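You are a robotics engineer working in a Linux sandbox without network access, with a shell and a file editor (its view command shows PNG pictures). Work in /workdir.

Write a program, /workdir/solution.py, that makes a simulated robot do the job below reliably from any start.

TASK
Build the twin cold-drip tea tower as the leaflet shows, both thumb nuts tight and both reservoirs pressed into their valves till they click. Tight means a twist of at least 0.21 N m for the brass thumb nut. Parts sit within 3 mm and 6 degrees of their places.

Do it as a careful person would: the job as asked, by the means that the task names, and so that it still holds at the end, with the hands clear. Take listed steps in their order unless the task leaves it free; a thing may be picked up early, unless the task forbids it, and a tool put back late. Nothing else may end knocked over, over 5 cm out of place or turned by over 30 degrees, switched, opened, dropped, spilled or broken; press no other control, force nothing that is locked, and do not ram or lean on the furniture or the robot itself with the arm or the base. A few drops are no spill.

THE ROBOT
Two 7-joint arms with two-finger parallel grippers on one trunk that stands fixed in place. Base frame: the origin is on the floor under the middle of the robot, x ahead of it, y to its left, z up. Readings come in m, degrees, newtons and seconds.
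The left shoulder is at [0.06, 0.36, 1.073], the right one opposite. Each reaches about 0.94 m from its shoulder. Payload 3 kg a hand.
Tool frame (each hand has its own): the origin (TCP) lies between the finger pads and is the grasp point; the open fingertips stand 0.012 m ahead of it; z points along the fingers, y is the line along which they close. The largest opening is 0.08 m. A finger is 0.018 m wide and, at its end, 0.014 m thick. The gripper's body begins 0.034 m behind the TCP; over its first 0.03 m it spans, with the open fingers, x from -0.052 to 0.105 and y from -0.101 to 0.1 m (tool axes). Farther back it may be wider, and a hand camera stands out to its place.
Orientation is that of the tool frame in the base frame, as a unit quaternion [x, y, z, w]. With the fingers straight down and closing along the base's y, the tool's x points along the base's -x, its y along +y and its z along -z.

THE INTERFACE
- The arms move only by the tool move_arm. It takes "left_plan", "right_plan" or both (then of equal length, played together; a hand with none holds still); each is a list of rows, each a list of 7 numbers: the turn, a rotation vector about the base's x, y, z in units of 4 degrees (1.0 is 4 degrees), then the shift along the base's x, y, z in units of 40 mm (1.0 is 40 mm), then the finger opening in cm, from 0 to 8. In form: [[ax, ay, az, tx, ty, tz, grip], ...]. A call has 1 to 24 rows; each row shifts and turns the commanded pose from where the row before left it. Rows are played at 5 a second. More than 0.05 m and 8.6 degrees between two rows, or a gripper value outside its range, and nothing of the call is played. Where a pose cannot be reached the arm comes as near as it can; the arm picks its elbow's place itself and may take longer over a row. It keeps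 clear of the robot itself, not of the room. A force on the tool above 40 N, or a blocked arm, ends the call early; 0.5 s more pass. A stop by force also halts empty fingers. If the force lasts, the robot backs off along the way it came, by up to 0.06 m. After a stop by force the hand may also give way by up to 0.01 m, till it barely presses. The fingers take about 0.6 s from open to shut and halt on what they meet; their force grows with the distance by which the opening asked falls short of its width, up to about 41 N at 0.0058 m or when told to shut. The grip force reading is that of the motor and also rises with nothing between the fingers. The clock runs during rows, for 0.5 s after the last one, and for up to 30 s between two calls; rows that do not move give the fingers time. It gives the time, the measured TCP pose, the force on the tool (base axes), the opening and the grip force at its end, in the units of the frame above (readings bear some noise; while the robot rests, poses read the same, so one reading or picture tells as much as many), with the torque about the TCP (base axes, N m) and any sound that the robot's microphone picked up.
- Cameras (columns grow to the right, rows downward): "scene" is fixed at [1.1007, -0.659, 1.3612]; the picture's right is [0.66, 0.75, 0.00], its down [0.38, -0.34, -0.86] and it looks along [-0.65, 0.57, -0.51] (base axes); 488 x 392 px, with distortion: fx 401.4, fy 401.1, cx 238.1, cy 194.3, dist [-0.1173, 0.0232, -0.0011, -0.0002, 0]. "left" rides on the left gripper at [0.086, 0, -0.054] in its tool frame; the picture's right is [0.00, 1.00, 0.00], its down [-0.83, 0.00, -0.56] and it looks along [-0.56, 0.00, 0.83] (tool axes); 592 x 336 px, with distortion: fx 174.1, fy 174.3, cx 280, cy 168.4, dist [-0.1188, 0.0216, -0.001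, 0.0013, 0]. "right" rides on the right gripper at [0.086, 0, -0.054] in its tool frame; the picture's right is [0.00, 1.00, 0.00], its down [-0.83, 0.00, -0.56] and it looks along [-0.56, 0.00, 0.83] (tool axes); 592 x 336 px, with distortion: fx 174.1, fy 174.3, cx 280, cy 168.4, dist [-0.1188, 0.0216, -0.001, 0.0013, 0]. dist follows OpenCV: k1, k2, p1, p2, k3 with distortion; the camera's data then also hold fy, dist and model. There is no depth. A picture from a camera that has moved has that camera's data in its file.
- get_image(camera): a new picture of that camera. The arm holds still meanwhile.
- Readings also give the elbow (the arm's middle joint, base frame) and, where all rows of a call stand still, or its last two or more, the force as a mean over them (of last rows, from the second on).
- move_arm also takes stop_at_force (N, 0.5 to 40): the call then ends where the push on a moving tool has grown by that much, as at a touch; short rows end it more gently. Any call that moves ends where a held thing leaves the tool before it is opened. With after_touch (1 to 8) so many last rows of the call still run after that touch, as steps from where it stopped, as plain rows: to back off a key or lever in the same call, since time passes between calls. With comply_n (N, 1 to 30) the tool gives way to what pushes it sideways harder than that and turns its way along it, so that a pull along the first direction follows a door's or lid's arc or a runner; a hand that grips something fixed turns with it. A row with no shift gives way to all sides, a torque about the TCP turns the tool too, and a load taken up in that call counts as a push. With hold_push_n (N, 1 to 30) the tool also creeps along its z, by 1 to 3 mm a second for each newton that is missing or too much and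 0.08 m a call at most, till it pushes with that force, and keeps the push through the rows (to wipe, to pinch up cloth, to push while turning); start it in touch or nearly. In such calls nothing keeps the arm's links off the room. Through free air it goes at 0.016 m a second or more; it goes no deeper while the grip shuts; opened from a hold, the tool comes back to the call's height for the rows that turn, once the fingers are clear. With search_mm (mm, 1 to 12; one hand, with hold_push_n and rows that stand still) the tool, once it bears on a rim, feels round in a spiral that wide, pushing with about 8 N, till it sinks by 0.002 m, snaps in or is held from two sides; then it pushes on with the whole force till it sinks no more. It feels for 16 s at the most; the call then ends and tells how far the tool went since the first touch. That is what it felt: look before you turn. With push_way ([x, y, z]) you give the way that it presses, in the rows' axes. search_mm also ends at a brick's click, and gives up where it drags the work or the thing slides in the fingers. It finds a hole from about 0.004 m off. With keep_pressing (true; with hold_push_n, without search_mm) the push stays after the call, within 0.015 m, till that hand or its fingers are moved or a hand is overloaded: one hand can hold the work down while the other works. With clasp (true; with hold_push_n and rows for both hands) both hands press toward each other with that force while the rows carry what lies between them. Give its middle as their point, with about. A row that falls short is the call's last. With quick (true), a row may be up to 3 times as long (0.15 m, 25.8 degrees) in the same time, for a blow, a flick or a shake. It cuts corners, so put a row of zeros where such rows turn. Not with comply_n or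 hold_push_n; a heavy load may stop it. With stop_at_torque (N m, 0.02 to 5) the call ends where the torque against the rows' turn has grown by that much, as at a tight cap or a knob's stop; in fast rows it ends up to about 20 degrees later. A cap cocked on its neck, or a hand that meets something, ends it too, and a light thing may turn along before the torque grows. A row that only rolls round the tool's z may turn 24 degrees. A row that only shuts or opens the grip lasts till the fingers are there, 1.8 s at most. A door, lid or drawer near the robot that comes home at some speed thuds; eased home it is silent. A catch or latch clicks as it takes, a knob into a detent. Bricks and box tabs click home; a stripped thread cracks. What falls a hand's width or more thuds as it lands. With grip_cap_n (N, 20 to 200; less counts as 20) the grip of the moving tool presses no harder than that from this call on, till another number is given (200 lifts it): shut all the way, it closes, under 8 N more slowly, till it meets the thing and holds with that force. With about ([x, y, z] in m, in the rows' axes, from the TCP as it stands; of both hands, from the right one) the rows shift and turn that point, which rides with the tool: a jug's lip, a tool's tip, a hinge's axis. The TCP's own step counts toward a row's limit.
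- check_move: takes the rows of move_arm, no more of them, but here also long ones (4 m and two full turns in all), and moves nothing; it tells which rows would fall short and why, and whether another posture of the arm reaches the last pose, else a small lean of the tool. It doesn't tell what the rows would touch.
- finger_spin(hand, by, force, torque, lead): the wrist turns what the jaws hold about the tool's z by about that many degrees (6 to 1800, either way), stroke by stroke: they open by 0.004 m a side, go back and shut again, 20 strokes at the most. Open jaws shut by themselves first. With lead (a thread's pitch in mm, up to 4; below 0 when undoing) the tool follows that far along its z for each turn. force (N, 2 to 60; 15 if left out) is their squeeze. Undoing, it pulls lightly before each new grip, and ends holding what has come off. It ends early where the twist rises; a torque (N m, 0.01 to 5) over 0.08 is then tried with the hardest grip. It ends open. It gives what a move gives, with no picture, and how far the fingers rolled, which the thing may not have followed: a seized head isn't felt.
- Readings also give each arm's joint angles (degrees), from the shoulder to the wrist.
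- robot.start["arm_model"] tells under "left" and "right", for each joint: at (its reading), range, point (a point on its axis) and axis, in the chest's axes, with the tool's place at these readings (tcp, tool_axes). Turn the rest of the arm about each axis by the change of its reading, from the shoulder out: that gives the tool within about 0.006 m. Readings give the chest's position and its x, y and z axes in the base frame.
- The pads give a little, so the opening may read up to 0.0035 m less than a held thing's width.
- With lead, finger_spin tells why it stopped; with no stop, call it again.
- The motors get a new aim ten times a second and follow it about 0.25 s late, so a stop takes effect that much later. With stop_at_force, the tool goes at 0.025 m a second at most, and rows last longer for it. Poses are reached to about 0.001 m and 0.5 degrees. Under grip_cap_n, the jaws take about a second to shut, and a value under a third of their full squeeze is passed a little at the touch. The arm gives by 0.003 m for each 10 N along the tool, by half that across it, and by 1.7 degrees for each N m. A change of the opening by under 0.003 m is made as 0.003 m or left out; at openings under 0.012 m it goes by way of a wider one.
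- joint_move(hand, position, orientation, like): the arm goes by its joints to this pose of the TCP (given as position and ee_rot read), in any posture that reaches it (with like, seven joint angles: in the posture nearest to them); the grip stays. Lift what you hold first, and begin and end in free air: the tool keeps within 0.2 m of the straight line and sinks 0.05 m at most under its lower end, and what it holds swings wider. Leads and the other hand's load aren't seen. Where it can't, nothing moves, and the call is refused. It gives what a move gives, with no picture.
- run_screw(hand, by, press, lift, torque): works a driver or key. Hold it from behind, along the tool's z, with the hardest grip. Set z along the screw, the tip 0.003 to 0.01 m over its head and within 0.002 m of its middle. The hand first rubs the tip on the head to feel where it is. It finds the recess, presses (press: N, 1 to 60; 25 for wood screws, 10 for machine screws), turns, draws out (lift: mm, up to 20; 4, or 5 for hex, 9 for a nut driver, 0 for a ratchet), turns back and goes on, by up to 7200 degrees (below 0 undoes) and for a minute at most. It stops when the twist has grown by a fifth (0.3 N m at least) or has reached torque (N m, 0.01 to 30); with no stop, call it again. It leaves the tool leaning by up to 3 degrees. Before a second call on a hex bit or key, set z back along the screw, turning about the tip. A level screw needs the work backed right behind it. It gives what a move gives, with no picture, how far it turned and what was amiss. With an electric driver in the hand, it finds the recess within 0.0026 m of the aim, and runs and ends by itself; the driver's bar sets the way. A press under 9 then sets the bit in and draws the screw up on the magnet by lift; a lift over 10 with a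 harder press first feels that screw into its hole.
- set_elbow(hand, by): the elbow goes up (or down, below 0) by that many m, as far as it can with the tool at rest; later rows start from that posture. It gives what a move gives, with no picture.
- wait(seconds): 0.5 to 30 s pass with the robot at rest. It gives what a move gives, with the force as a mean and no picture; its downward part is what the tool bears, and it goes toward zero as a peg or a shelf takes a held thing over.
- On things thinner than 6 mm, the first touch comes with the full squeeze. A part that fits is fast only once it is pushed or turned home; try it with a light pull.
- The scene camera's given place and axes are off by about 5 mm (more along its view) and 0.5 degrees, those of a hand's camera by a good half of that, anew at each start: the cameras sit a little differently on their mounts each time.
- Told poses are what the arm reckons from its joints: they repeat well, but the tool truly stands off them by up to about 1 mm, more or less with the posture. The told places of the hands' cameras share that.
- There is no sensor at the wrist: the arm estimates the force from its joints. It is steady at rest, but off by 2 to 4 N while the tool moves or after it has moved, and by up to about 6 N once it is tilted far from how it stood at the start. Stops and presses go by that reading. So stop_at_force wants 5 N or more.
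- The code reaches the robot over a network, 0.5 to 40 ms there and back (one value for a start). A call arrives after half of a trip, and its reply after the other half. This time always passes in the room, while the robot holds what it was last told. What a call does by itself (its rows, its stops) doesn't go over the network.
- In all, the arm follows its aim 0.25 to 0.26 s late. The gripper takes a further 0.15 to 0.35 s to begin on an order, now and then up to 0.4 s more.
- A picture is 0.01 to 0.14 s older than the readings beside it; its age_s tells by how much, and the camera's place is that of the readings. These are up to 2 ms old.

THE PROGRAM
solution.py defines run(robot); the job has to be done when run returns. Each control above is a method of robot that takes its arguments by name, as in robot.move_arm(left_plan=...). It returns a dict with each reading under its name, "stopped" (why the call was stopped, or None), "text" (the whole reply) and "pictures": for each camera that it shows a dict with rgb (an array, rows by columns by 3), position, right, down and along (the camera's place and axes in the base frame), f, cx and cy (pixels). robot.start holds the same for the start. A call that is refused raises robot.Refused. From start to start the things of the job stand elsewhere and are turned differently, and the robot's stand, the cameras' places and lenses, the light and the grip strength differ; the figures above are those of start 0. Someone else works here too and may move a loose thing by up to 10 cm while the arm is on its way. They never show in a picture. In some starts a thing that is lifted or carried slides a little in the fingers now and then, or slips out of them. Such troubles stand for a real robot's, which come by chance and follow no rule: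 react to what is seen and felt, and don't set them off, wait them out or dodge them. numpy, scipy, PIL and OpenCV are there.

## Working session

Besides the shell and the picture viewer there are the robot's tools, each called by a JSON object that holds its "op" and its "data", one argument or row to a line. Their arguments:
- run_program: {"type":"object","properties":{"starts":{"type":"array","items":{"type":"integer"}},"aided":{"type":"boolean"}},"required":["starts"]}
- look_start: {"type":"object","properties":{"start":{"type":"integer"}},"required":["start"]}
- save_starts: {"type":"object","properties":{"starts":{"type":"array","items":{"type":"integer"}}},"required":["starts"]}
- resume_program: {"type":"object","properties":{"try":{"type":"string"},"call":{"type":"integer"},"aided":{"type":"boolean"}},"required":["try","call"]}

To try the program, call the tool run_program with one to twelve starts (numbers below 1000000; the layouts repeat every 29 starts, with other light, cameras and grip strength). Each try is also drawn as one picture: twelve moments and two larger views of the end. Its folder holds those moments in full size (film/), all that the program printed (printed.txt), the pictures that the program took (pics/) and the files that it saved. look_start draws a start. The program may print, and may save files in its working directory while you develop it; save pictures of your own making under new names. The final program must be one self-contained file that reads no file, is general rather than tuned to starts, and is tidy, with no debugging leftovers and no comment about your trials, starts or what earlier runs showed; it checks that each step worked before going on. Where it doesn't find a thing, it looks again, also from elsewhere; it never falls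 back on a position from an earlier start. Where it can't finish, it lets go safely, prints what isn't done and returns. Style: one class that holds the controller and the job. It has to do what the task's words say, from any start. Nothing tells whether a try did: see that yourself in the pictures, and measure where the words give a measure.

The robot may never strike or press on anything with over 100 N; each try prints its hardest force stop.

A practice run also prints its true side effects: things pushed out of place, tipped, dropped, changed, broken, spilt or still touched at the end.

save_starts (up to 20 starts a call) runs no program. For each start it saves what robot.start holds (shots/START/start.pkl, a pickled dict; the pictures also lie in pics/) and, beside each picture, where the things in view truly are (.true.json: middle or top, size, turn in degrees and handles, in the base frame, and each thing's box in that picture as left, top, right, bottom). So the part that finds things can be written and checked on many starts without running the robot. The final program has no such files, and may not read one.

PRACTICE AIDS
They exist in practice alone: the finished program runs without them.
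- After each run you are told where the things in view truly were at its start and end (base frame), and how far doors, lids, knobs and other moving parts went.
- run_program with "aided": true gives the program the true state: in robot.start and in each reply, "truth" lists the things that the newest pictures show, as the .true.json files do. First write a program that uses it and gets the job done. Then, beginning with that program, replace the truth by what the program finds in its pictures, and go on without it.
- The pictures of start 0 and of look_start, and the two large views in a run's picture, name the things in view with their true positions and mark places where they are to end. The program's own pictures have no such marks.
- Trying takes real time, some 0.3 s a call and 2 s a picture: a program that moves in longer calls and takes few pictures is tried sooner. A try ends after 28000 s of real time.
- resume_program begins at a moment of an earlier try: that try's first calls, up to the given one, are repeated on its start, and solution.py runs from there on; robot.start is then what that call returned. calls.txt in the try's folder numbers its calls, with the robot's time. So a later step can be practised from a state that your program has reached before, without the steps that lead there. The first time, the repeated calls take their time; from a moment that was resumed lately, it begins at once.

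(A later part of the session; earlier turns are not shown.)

```bash
cd /workdir; ls; ls src runs; wc -l src/*; cat src/a_head.py
```

```text
data.py
fit0.py
lib0.py
off.py
pics
runs
shots
solution.py
src
start0
t_c2.py
t_cal.py
t_col.py
t_det.py
t_leaf.py
t_plan.py
truth.py
v
vw.py
runs:
003_start1
004_start0
005_start0
006_start0
007_start29
008_start58
009_start0
009_start1
009_start10
009_start11
009_start2
009_start3
009_start4
009_start5
009_start6
009_start7
009_start8
009_start9
010_start12
010_start13
010_start14
010_start15
010_start16
010_start17
010_start18
010_start19
010_start20
011_start21
011_start22
011_start23
011_start24
011_start25
011_start26
011_start27
011_start28

src:
a_head.py
b_move.py
c_see.py
  209 src/a_head.py
  308 src/b_move.py
  241 src/c_see.py
  758 total
"""Builds the twin cold-drip tea tower with two arms and their hand cameras.

Parts are found by colour, located by fitting their outlines to the pictures, taken with a grasp that
keeps the arm clear of everything else, and lowered into place under a force guard.
Lengths are in metres, angles in degrees; a part's own frame has its origin in the middle of its top.
"""
from types import SimpleNamespace as Record

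import cv2
import numpy as np
from scipy.spatial.transform import Rotation

TABLE = 0.74
BASE_TOP = 0.766
ROD_TOP = 0.99
ROD_X = 0.112
SEAT_X = 0.042
HANDS = ("left", "right")
PARKED = {"left": np.array([0.47, 0.37, 1.18]), "right": np.array([0.47, -0.43, 1.18])}
UP = np.array([0.0, 0.0, 1.0])
FINGERS_DOWN = np.diag([-1.0, 1.0, -1.0])
CAMERA_AXES = Rotation.from_euler("xyz", [-34.24, 0, 90], degrees=True).as_matrix()
CAMERA_PLACE = np.array([0.0859, 0.0, -0.0543])

# Mean and spread of log brightness, log red/green and log blue/green, all relative to the table.
COLOURS = {
    "table": ((-0.08, 0.01, 0.0), (0.26, 0.045, 0.055)),
    "wood": ((0.18, -0.085, 0.115), (0.15, 0.035, 0.045)),
    "amber": ((-0.36, 0.09, -0.1), (0.16, 0.06, 0.09)),
    "black": ((-1.2, -0.23, 0.42), (0.35, 0.08, 0.10)),
    "grey": ((-0.1, -0.24, 0.42), (0.22, 0.05, 0.06)),
    "white": ((0.38, -0.235, 0.39), (0.14, 0.05, 0.07)),
    "glass": ((-0.11, -0.11, 0.245), (0.13, 0.04, 0.06)),
    "gold": ((0.1, -0.05, -0.29), (0.4, 0.09, 0.10)),
    "bronze": ((-0.6, 0.24, -0.58), (0.22, 0.09, 0.18)),
    "blue": ((-0.6, -0.4, 0.85), (0.35, 0.25, 0.22)),
}


# Outline elements. shade is +1 where the part is brighter than what lies beyond the edge, -1 where darker.
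def ring(z, r, x=0.0, half="all", shade=0):
    return Record(form="ring", z=z, r=r, x=x, half=half, shade=shade)


def flanks(z0, z1, r, x=0.0, shade=0):
    return Record(form="flanks", z0=z0, z1=z1, r=r, x=x, shade=shade)


def frame(hx, y0, y1, z0, z1, shade=0):
    corners = np.array([[-hx, y0, z0], [hx, y0, z0], [hx, y1, z1], [-hx, y1, z1]])
    return [Record(form="line", a=corners[i - 1], b=corners[i], shade=shade) for i in range(4)]


# Colour probes: the share of these points at height z that has (or, if not wanted, lacks) the colours.
def disc(colours, z, r0, r1, wanted=True):
    points = np.mgrid[-r1:r1 + 1e-6:0.001, -r1:r1 + 1e-6:0.001].reshape(2, -1).T
    radius = np.hypot(*points.T)
    return Record(colours=colours, z=z, points=points[(radius >= r0) & (radius <= r1)], wanted=wanted)


def strip(colours, z, x0, x1, y0, y1, wanted=True):
    points = np.mgrid[x0:x1:0.001, y0:y1:0.001].reshape(2, -1).T
    return Record(colours=colours, z=z, points=points, wanted=wanted)


def board(hx, hy):
    return [strip("wood", -0.002, -hx + 0.004, hx - 0.004, -hy + 0.003, hy - 0.003),
            strip("wood", -0.002, -hx, hx, hy + 0.004, hy + 0.012, False),
            strip("wood", -0.002, -hx, hx, -hy - 0.012, -hy - 0.004, False),
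            strip("wood", -0.002, hx + 0.004, hx + 0.014, -hy, hy, False),
            strip("wood", -0.002, -hx - 0.014, -hx - 0.004, -hy, hy, False)]


LEAN = np.radians(29.0)
SHEET = 0.304 * np.array([np.sin(LEAN), np.cos(LEAN)])

# top: height of a part's top as it is laid out; solids: (radius, depth of top, depth of bottom).
KINDS = {
    "base": Record(
        top=BASE_TOP, yaws=range(-88, 92, 4), probes=board(0.135, 0.055),
        outline=frame(0.135, -0.055, 0.055, 0, 0, 1) + [
            element for side in (-1, 1) for element in (
                flanks(0.005, 0.08, 0.0086, side * ROD_X), flanks(0.095, 0.219, 0.004, side * ROD_X),
                ring(0, 0.0293, side * SEAT_X, "near"))]),
    "leaflet": Record(
        top=TABLE, yaws=range(-12, 13, 2),
        probes=[strip("white grey", 0, -0.205, 0.205, 0.001, 0.007),
                strip("white grey", 0, -0.205, 0.205, -0.01, -0.002, False)] + [
                    strip("white grey", 0.05, x - 0.006, x + 0.006, 0.02, 0.036, abs(x) < 0.212)
                    for x in (-0.222, -0.204, 0.204, 0.222)],
        outline=frame(0.212, 0, SHEET[0], 0, SHEET[1], 1)),
    "beaker": Record(
        top=0.806, width=0.056, depth=0.01, probes=[disc("glass", -0.045, 0, 0.02), disc("glass", -0.064, 0, 0.024)],
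        solids=[(0.028, 0, 0.066)],
        outline=[ring(0, 0.028), ring(0, 0.0255), flanks(-0.062, -0.004, 0.028), ring(-0.066, 0.028, half="near")]),
    "shelf": Record(
        top=0.767, width=0.052, depth=0.003, yaws=range(-88, 92, 4), probes=board(0.13, 0.026), solids=[(0.0, 0, 0.015)],
        outline=frame(0.13, -0.026, 0.026, 0, 0, 1) + [
            ring(0, r, side * x, shade=-1) for side in (-1, 1) for x, r in ((SEAT_X, 0.0115), (ROD_X, 0.0048))]),
    "brew glass": Record(
        top=0.832, width=0.054, depth=0.01, probes=[disc("amber bronze", -0.012, 0, 0.02), disc("amber bronze", -0.04, 0, 0.02),
                           disc("grey", -0.055, 0.024, 0.04)],
        solids=[(0.027, 0, 0.055), (0.011, 0.055, 0.082)],
        outline=[ring(0, 0.027), ring(0, 0.0242), flanks(-0.052, -0.004, 0.0265), ring(-0.055, 0.026, half="near")]),
    "filter": Record(
        top=0.804, width=0.012, depth=0.001, probes=[disc("white", -0.061, 0.005, 0.019), disc("white", -0.061, 0.027, 0.033, False)],
        solids=[(0.006, 0, 0.014), (0.002, 0.014, 0.061), (0.0225, 0.061, 0.064)],
        outline=[ring(-0.061, 0.0225, half="far", shade=1), ring(-0.063, 0.0225, half="near", shade=1),
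                 ring(0, 0.006, half="far"), flanks(-0.013, -0.002, 0.006), ring(-0.014, 0.006, half="near")]),
    "spacer": Record(
        top=0.832, width=0.0174, depth=0.001, probes=[disc("bronze", -0.075, 0, 0.005), disc("bronze", -0.045, 0, 0.005),
                           disc("bronze gold", -0.015, 0, 0.005), disc("bronze", 0.03, 0, 0.005, False)],
        solids=[(0.0087, 0, 0.092)],
        outline=[ring(0, 0.0087), ring(0, 0.0047, shade=-1), flanks(-0.09, -0.003, 0.0087),
                 ring(-0.092, 0.0087, half="near")]),
    "nut": Record(
        top=0.757, width=0.03, depth=0.004, probes=[disc("gold", 0, 0.006, 0.013), disc("gold", 0, 0.019, 0.025, False)],
        solids=[(0.015, 0, 0.011), (0.009, 0.011, 0.017)],
        outline=[ring(0, 0.015), ring(0, 0.004, shade=-1), ring(-0.011, 0.015, half="near")]),
    "valve": Record(
        top=0.792, width=0.034, depth=0.004, probes=[disc("black", 0, 0, 0.015), disc("black", 0, 0.022, 0.028, False)],
        solids=[(0.017, 0, 0.015), (0.011, 0.015, 0.043)],
        outline=[ring(0, 0.017, half="far"), ring(0, 0.007, shade=-1), flanks(-0.014, -0.001, 0.017),
                 ring(-0.015, 0.017, half="near")]),
    "reservoir": Record(
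        top=0.824, width=0.056, depth=0.012, probes=[disc("blue", -0.012, 0, 0.022), disc("blue", -0.05, 0, 0.022)],
        solids=[(0.028, 0, 0.067), (0.0065, 0.067, 0.081)],
        outline=[ring(0, 0.028), ring(0, 0.0252), flanks(-0.063, -0.004, 0.0275), ring(-0.067, 0.027, half="near")]),
    "lid": Record(
        top=0.768, width=0.015, depth=0.003, probes=[disc("wood", -0.014, 0.012, 0.026), disc("wood", -0.014, 0.034, 0.04, False),
                           disc("gold bronze", -0.004, 0, 0.006)],
        solids=[(0.0075, 0, 0.014), (0.029, 0.014, 0.02), (0.024, 0.02, 0.028)],
        outline=[ring(-0.014, 0.029), ring(-0.02, 0.029, half="near"), ring(0, 0.0075, half="far"),
                 flanks(-0.013, -0.002, 0.0075), ring(-0.014, 0.0075, half="near")]),
}


def turn(vector):
    """The rotation matrix of a rotation vector in radians."""
    return cv2.Rodrigues(np.asarray(vector, float))[0]


def upright(position, yaw=0.0):
    return Record(p=np.array(position, float), R=turn(UP * np.radians(yaw)))


def heading(pose):
    return np.degrees(np.arctan2(pose.R[1, 0], pose.R[0, 0]))


def attitude(angles):
    """The tool's axes for a yaw, a tilt about the closing line and a roll, all from fingers down."""
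    return Rotation.from_euler("ZYX", angles, degrees=True).as_matrix() @ FINGERS_DOWN


def angles_of(axes, near_yaw):
    yaw, tilt, roll = Rotation.from_matrix(axes @ FINGERS_DOWN).as_euler("ZYX", degrees=True)
    return np.array([near_yaw + (yaw - near_yaw + 180) % 360 - 180, tilt, roll])


def shifts(x, y, z, step):
    """A grid of shifts that reaches this far to either side along each axis."""
    return np.stack(np.meshgrid(*[np.arange(-round(r / step), round(r / step) + 1) * step for r in (x, y, z)]),
                    -1).reshape(-1, 3)


def column(centre, top, radius=0.0, half=(0.0, 0.0), yaw=0.0, bottom=0.0, slope=0.0):
    """An upright box with rounded corners, which also serves as a cylinder; its top may rise along its y."""
    return [centre[0], centre[1], np.cos(np.radians(yaw)), np.sin(np.radians(yaw)), *half, radius, top, bottom, slope]


def distances(points, columns, hollow_below=False):
    """Signed distance of each point from each column; unless hollow_below, they reach down to the floor."""
    cx, cy, c, s, hx, hy, radius, top, bottom, slope = np.array(columns, np.float32).T
    x, y, z = np.moveaxis(points.astype(np.float32), -1, 0)[..., None]
    across = c * (y - cy) - s * (x - cx)
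    u, v = np.abs(c * (x - cx) + s * (y - cy)) - hx, np.abs(across) - hy
    side = np.hypot(np.maximum(u, 0), np.maximum(v, 0)) + np.minimum(np.maximum(u, v), 0) - radius
    high = (z - top - slope * across) / np.hypot(1, slope)
    if hollow_below:
        high = np.maximum(high, bottom - z)
    return np.hypot(np.maximum(side, 0), np.maximum(high, 0)) + np.minimum(np.maximum(side, high), 0)


def beads(xs, ys, zs, radius):
    """Spheres (x, y, z, radius) on a grid."""
    return np.stack(np.meshgrid(xs, ys, zs, [radius]), -1).reshape(-1, 4)


# Seats on the tower in the leaflet's order: the part, its places along the tower, the height of its top
# when home, how far above that it meets its hole or rod, and what it is lined up with.
STEPS = [
    ("beaker", (-SEAT_X, SEAT_X), 0.8295, 0.003, "base"),
    ("shelf", (0.0,), 0.866, 0.139, "rods"),
    ("brew glass", (-SEAT_X, SEAT_X), 0.921, 0.027, "shelf"),
    ("filter", (-SEAT_X, SEAT_X), 0.933, 0.052, "brew glass"),
    ("spacer", (-ROD_X, ROD_X), 0.958, 0.124, "rod"),
    ("shelf", (0.0,), 0.973, 0.032, "rods"),
    ("nut", (-ROD_X, ROD_X), 0.99, 0.017, "rod"),
    ("valve", (-SEAT_X, SEAT_X), 0.988, 0.028, "shelf"),
    ("reservoir", (-SEAT_X, SEAT_X), 1.055, 0.014, "valve"),
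    ("lid", (-SEAT_X, SEAT_X), 1.075, 0.008, "reservoir"),
]


class Setback(Exception):
    """A step did not work; the message says what was seen or felt."""
```

```bash
cd /workdir; cat src/b_move.py
```

```text
class TeaTower:
    def __init__(self, robot):
        self.robot = robot
        self.reading = robot.start
        self.arms = {hand: self.make_arm(hand, side) for hand, side in zip(HANDS, (1, -1))}
        self.tower = None
        self.leaflet = None
        self.loose = []
        self.holders = []
        self.seats = [Record(kind=kind, step=step, x=x, top=top, entry=entry, guide=guide, filled=False)
                      for step, (kind, places, top, entry, guide) in enumerate(STEPS) for x in places]

    def make_arm(self, hand, side):
        arm = Record(hand=hand, side=side, held=None, parked=False, offsets=[], level=0.0,
                     shoulder=self.reading["chest position"] + np.array(self.reading["arm_model"][hand]["point"][1]),
                     p=np.array(self.reading[hand + "_position"]), opening=0.08,
                     angles=angles_of(Rotation.from_quat(self.reading[hand + "_ee_rot"]).as_matrix(), 0),
                     mount=Record(p=CAMERA_PLACE.copy(), R=CAMERA_AXES.copy()))
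        along, across = np.linspace(-0.022, 0.022, 5), np.linspace(-0.093, 0.093, 18)
        levels, around = np.linspace(-0.1, -0.055, 5), np.arange(20) * np.pi / 10
        arm.body = np.vstack([
            beads(along, across, [-0.044], 0.01), beads(along[[0, -1]], across, levels, 0.01),
            beads(along, across[[0, -1]], levels, 0.01),
            beads([-0.048, -0.04], np.linspace(-0.012, 0.012, 5), np.linspace(-0.076, -0.044, 5), 0.005),
            [[0.092, 0, -0.064, 0.021]], np.linspace([0.03, 0, -0.1, 0.008], [0.08, 0, -0.07, 0.008], 6),
            [[0.035 * np.cos(a), 0.035 * np.sin(a), z, 0.011] for a in around for z in (-0.116, -0.135, -0.155)],
            [[-(u + v) * 0.707, side * (u - v) * 0.707, -0.127, 0.021]
             for u in (0.045, 0.06, 0.076) for v in (-0.013, 0.013)]])
        return arm

    # ------------------------------------------------------------------ moving

    def rows(self, arm, position=None, angles=None, step=0.045):
        """The rows of a straight move from where the arm was last sent."""
        position = arm.p if position is None else np.array(position, float)
        angles = arm.angles if angles is None else np.array(angles, float)
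        count = int(max(1, np.ceil(np.linalg.norm(position - arm.p) / step),
                        np.ceil(np.linalg.norm(angles - arm.angles) / 8)))
        axes = attitude(np.linspace(arm.angles, angles, count + 1))
        turns = Rotation.from_matrix(axes[1:] @ axes[:-1].transpose(0, 2, 1)).as_rotvec(degrees=True)
        shift = (position - arm.p) / count
        arm.p, arm.angles = position, angles
        return [[*map(float, np.r_[vector / 4, shift / 0.04]), 100 * arm.opening] for vector in turns]

    def play(self, plans, rest=0, **options):
        """Plays each hand's rows, then rest rows that stand still. Returns why it was stopped, or None."""
        length = max(map(len, plans.values())) + rest
        for first in range(0, length, 24):
            chunk = {hand + "_plan": (rows + [[0.0] * 6 + [100 * self.arms[hand].opening]] * length)[
                first:min(first + 24, length)] for hand, rows in plans.items()}
            self.reading = self.robot.move_arm(**chunk, **options)
            if self.reading["stopped"]:
                for hand in plans:
                    self.resync(self.arms[hand])
                return self.reading["stopped"]
        return None

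    def told_position(self, arm):
        return np.array(self.reading[arm.hand + "_position"]) - (np.mean(arm.offsets, 0) if arm.offsets else 0)

    def resync(self, arm):
        """Takes over the measured pose where it differs from the expected one by more than its noise."""
        position = self.told_position(arm)
        angles = angles_of(Rotation.from_quat(self.reading[arm.hand + "_ee_rot"]).as_matrix(), arm.angles[0])
        arm.p = position if np.linalg.norm((position - arm.p)[:2]) > 0.003 else np.r_[arm.p[:2], position[2]]
        if np.abs(angles - arm.angles).max() > 2:
            arm.angles = angles

    def go(self, arm, position=None, angles=None, step=0.045, rest=0):
        """A straight move through free air."""
        stopped = self.play({arm.hand: self.rows(arm, position, angles, step)}, rest)
        if stopped:
            raise Setback(f"the {arm.hand} arm was stopped: {stopped}")

    def set_fingers(self, arm, opening):
        arm.opening = float(np.clip(opening, 0, 0.08))
        self.play({arm.hand: []}, 3)
        return self.reading[arm.hand + "_grip_width"]

    def look(self, arm):
        """A picture from the resting arm; it also tells exactly where the tool stands."""
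        picture = self.robot.get_image(camera=arm.hand)["pictures"][arm.hand]
        view = self.make_view(arm.hand, picture, self.reading[arm.hand + "_grip_width"])
        arm.offsets.append(self.reading[arm.hand + "_position"] - view.p)
        arm.p, arm.angles = view.p.copy(), angles_of(view.R, arm.angles[0])
        return view

    def travel_height(self, arm, angles):
        """The height of the tool at which it and its load pass over everything."""
        axes = attitude(angles)
        spheres = self.hand_spheres(arm, 0.08)
        hang = (spheres[:, 3] - spheres[:, :3] @ axes[2]).max()
        if arm.held:
            hang = max(hang, KINDS[arm.held.kind].solids[-1][2] - arm.held.grip.p @ axes[2])
        return max([ROD_TOP + 0.01] + [seat.top for seat in self.seats if seat.filled]) + 0.025 + hang

    def within_reach(self, arm, position, angles):
        """This position, drawn toward the shoulder as far as the arm needs."""
        position, axes = np.array(position, float), attitude(angles)
        while self.wrist(arm, position, axes).stretch > 0.7145:
            position[:2] += 0.005 * (arm.shoulder - position)[:2]
        return position

    def vertical_rows(self, arm, place, top, angles, step=0.045):
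        """Rows up or down the vertical through place, bent inward where it leaves the arm's reach."""
        heights = np.linspace(arm.p[2], top, int(abs(top - arm.p[2]) / step) + 2)[1:]
        return [row for z in heights for row in self.rows(arm, self.within_reach(arm, [*place[:2], z], angles), angles)]

    def travel(self, arm, position, angles, rest=3):
        """Goes to a pose from above, by way of a height that clears everything."""
        other = self.arms[HANDS[arm.hand == "left"]]
        if not other.parked:
            self.park(other)
        arm.parked = False
        height = max(self.travel_height(arm, arm.angles), self.travel_height(arm, angles))
        self.rise(arm, height)
        start, above = (arm.p, arm.angles), np.r_[position[:2], max(height, position[2])]
        count = int(max(np.linalg.norm(above - arm.p) / 0.04, np.linalg.norm(angles - arm.angles) / 7.8)) + 1
        rows = []
        for place, turned in zip(np.linspace(start[0], above, count + 1)[1:],
                                 np.linspace(start[1], angles, count + 1)[1:]):
            rows += self.rows(arm, self.within_reach(arm, place, turned), turned)
        descent = above[2] - position[2] > 0.001
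        self.check(arm, self.play({arm.hand: rows}, 0 if descent else rest))
        if descent:
            self.raise_elbow(arm)
            self.check(arm, self.play({arm.hand: self.vertical_rows(arm, position, position[2], angles, 0.035)}, rest))

    @staticmethod
    def check(arm, stopped):
        if stopped:
            raise Setback(f"the {arm.hand} arm was stopped: {stopped}")

    def rise(self, arm, height):
        if arm.p[2] < height - 0.003:
            self.check(arm, self.play({arm.hand: self.vertical_rows(arm, arm.p, height, arm.angles, 0.04)}))

    def raise_elbow(self, arm):
        """Brings an elbow that has wandered sideways back to the top, where the planner expects it."""
        expected = self.wrist(arm, arm.p, attitude(arm.angles)).elbow
        if np.linalg.norm(self.reading[arm.hand + "_elbow"] - expected) > 0.06:
            self.reading = self.robot.set_elbow(hand=arm.hand, by=0.1)

    def park(self, arm):
        self.rise(arm, self.travel_height(arm, arm.angles))
        self.go(arm, PARKED[arm.hand], (0, 0, 0))
        arm.parked = True

    # ------------------------------------------------------------------ keeping clear

    @staticmethod
    def wrist(arm, position, axes):
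        """Where the wrist and the elbow stand for a tool pose, with the elbow up."""
        down = axes[:, 2]
        forearm = outward = (position - 0.207 * down - arm.shoulder) * (1, 1, 0)
        for _ in range(3):
            out = forearm + 0.8 * outward / np.linalg.norm(outward)
            out = out - down * (out @ down)
            out /= np.linalg.norm(out)
            centre = position - 0.207 * down - 0.088 * out
            stretch = np.linalg.norm(centre - arm.shoulder)
            line = (centre - arm.shoulder) / stretch
            lift = (UP - line * line[2]) / np.hypot(*line[:2])
            bend = np.arccos(min(1.0, (stretch ** 2 + 0.3928 ** 2 - 0.3266 ** 2) / (2 * stretch * 0.3928)))
            forearm = line * np.cos(bend + 0.2116) - lift * np.sin(bend + 0.2116)
        return Record(centre=centre, out=out, left=np.cross(out, down), forearm=forearm, stretch=stretch,
                      elbow=centre - 0.3928 * (line * np.cos(bend) - lift * np.sin(bend)))

    @staticmethod
    def hand_spheres(arm, opening):
        fingers = [beads([-0.005, 0.005], side * (opening / 2 + np.array(ys)), zs, 0.005) for side in (-1, 1)
                   for ys, zs in (((0.005, 0.011), (0.007, -0.002)), ((0.016,), (-0.011,)), ((0.022,), (-0.02, -0.03)))]
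        return np.vstack([arm.body] + fingers)

    def solids_of(self, kind, pose):
        half = (0.13, 0.026) if kind == "shelf" else (0.0, 0.0)
        return [column(pose.p, pose.p[2] - top, radius, half, heading(pose), pose.p[2] - bottom)
                for radius, top, bottom in KINDS[kind].solids]

    def seat_pose(self, seat):
        place = self.tower.p + self.tower.R[:, 0] * seat.x
        return upright([*place[:2], seat.top], heading(self.tower))

    def tower_solids(self, without=()):
        """The tower as built so far, but for the parts in these seats."""
        solids = [column(self.tower.p, BASE_TOP - 0.001, 0, (0.135, 0.055), heading(self.tower))]
        for side in (-1, 1):
            rod = self.tower.p + self.tower.R[:, 0] * side * ROD_X
            solids += [column(rod, ROD_TOP, 0.004), column(rod, 0.851, 0.0086)]
        return solids + [solid for seat in self.seats if seat.filled and all(seat is not other for other in without)
                         for solid in self.solids_of(seat.kind, self.seat_pose(seat))]

    def loose_solids(self, without=None):
        return [solid for part in self.loose if part is not without for solid in self.solids_of(part.kind, part.pose)]

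    def obstacles(self, without=None):
        foot, behind, yaw = self.leaflet.p, self.leaflet.R[:, 1], heading(self.leaflet)
        sheet = column(foot, TABLE, 0, (0.22, SHEET[0]), yaw, slope=SHEET[1] / SHEET[0])
        wall = column(foot + behind * 0.72, 2.0, 0, (1.0, 0.5), yaw)
        return [sheet, wall] + self.tower_solids() + self.loose_solids(without) + self.holders

    def strain(self, arm, position, angles, opening, obstacles, own):
        """A cost for the tool standing here, and the least clearance; own is the part between the fingers."""
        axes = attitude(angles)
        wrist = self.wrist(arm, position, axes)
        bearing = np.degrees(np.arctan2(*(position - arm.shoulder)[1::-1]))
        spin = np.degrees(np.arctan2(axes[:, 1] @ wrist.out, axes[:, 1] @ wrist.left))
        spin = arm.side * (angles[0] - bearing + (bearing - spin - angles[0] + 180) % 360 - 180)
        crossing = PARKED[HANDS[arm.hand == "left"]] - position
        skew = abs(wrist.forearm @ wrist.left)
        if (wrist.stretch > 0.714 or wrist.forearm @ wrist.out < -0.3 or skew > 0.35 or not -190 <= spin <= 98
                or np.hypot(*crossing[:2]) < 0.3 or -arm.side * crossing[1] < 0.16):
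            return np.inf, -np.inf
        hand = self.hand_spheres(arm, opening)
        links = np.array([(0, 0, -0.012, 0.058), (0, 0, 0.04, 0.058), (0, 0, 0.082, 0.06), (0.045, 0, 0, 0.057),
                          (0, 0.05, 0.085, 0.055), (0, 0.1, 0.075, 0.052), (0, 0.15, 0.05, 0.055)]
                         + [(0, back, 0, 0.063) for back in np.arange(0.08, 0.4, 0.04)])
        centres = np.vstack([hand[:, :3] @ axes.T + position,
                             wrist.centre + links[:, :3] @ [wrist.out, -wrist.forearm, wrist.left]])
        radii = np.r_[hand[:, 3], links[:, 3]][:, None]
        body = len(arm.body)
        gaps = np.r_[(distances(centres, obstacles) - radii).min(0),
                     (distances(centres[:body], own + [column(position, TABLE, 1.0)]) - radii[:body]).min(0)]
        cost = (np.maximum(0.02 - gaps, 0) ** 2 / 0.02 + 8 * np.maximum(0.004 - gaps, 0)).sum()
        cost += 15 * max(0, wrist.stretch - 0.68) ** 2 + 0.02 * skew + 3e-5 * max(0, abs(spin + 46) - 100)
        return cost, gaps.min()

    @staticmethod
    def tool_pose(kind, pose, grasp, yaw, aside=0.0):
        """Where the tool stands to hold the part in this pose with this grasp."""
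        angles = np.array([yaw, grasp.tilt, grasp.roll], float)
        tilt = np.radians(abs(grasp.tilt))
        depth = KINDS[kind].depth - 0.009 * (np.cos(tilt) + np.sin(tilt) - 1)
        pad = pose.p + upright(UP, yaw).R @ [grasp.along, aside, -depth]
        return pad - 0.003 * attitude(angles)[:, 2], angles

    def best_yaw(self, arm, kind, pose, grasp, opening, obstacles, aside=0.0):
        """The least strained way to stand at a part with this grasp, as (cost, clearance, yaw)."""
        yaws = heading(pose) + (np.arange(-360, 361, 180) if kind == "shelf" else np.arange(-270, 271, 10))
        bearing = np.degrees(np.arctan2(*(pose.p - arm.shoulder)[1::-1]))
        best = (np.inf, -np.inf, 0.0)
        for yaw in yaws[np.abs(arm.side * (yaws - bearing) + 46) < 155]:
            cost, gap = self.strain(arm, *self.tool_pose(kind, pose, grasp, yaw, aside), opening, obstacles,
                                    self.solids_of(kind, pose))
            best = min(best, (cost + 1e-5 * abs(yaw - bearing), gap, yaw))
        return best

    @staticmethod
    def grasps(kind, final):
        """The ways to hold a part, the plainest first. A nut goes onto its rod only from straight above."""
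        tilts = range(-30, 31, 10) if kind == "shelf" else (0,) if kind == "nut" and final else range(-40, 49, 8)
        alongs = np.arange(-0.095, 0.1, 0.01) if kind == "shelf" else (0.0,)
        dodges = [(0.0, 0)] + [(-side * 0.011, side * roll) for side in (-1, 1) for roll in (0, 4, 8) if kind == "shelf"]
        found = [Record(tilt=tilt, along=along, aside=aside, roll=roll,
                        cost=3e-4 * abs(tilt) + 0.08 * abs(along) + 0.2 * abs(aside) + 8e-4 * abs(roll))
                 for tilt in tilts for along in alongs for aside, roll in dodges]
        return sorted(found, key=lambda grasp: grasp.cost)

    def plan(self, parts, goals, final=True):
        """Chooses which of the parts goes to which goal pose, with which arm and grasp."""
        kind, best = parts[0].kind, Record(cost=np.inf, gaps=(-np.inf, -np.inf))
        wide = 0.08 if kind == "shelf" else min(0.08, KINDS[kind].width + 0.022)
        for part in parts:
            obstacles = self.obstacles(part)
            for arm in self.arms.values():
                for grasp in self.grasps(kind, final):
                    if grasp.cost >= best.cost:
                        break
                    take = self.best_yaw(arm, kind, part.pose, grasp, wide, obstacles, grasp.aside)
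                    cost = grasp.cost + take[0] + 0.002 * arm.parked
                    for number, goal in enumerate(goals):
                        if cost >= best.cost:
                            break
                        put = self.best_yaw(arm, kind, goal, grasp, KINDS[kind].width + 0.01, obstacles)
                        if cost + put[0] < best.cost:
                            best = Record(cost=cost + put[0], part=part, goal=number, arm=arm, grasp=grasp, wide=wide,
                                          take_yaw=take[2], put_yaw=put[2], gaps=(take[1], put[1]))
        return best

    def free_spots(self, part):
        """Places among the laid-out parts where this one can be set down and taken again with ease."""
        grid = np.mgrid[0.3:0.8:0.02, -0.26:0.36:0.02, TABLE:TABLE + 1].T.reshape(-1, 3)
        inside = [cv2.pointPolygonTest(self.work_area, (x, y), True) >= 0 for x, y, _ in grid]
        ends = np.linspace(-0.11, 0.11, 5) if part.kind == "shelf" else [0.0]
        room = np.min([distances(grid + [x, 0, 0.001], self.obstacles(part)).min(1) for x in ends], 0)
        spots = []
        for cell in np.argsort(-room):
            if inside[cell] and room[cell] > 0.04 and all(np.hypot(*(grid[cell] - s.p)[:2]) > 0.07 for s in spots):
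                spots.append(upright([*grid[cell, :2], TABLE + KINDS[part.kind].solids[-1][2]]))
        return spots[:8]

    def plan_detour(self, parts, goals):
        """A plan that moves one of the parts to a free spot from where it can go to a goal, or None."""
        best = None
        for part in parts:
            home = part.pose
            for spot in self.free_spots(part):
                part.pose = spot
                onward = self.plan([part], goals)
                part.pose = home
                if min(onward.gaps) > 0.001 and onward.gaps[0] > 0.002:
                    first = self.plan([part], [spot], False)
                    if best is None or first.cost < best.cost:
                        best, first.spot = first, spot
                    if first.gaps[1] > 0.002:
                        break
        return best
```

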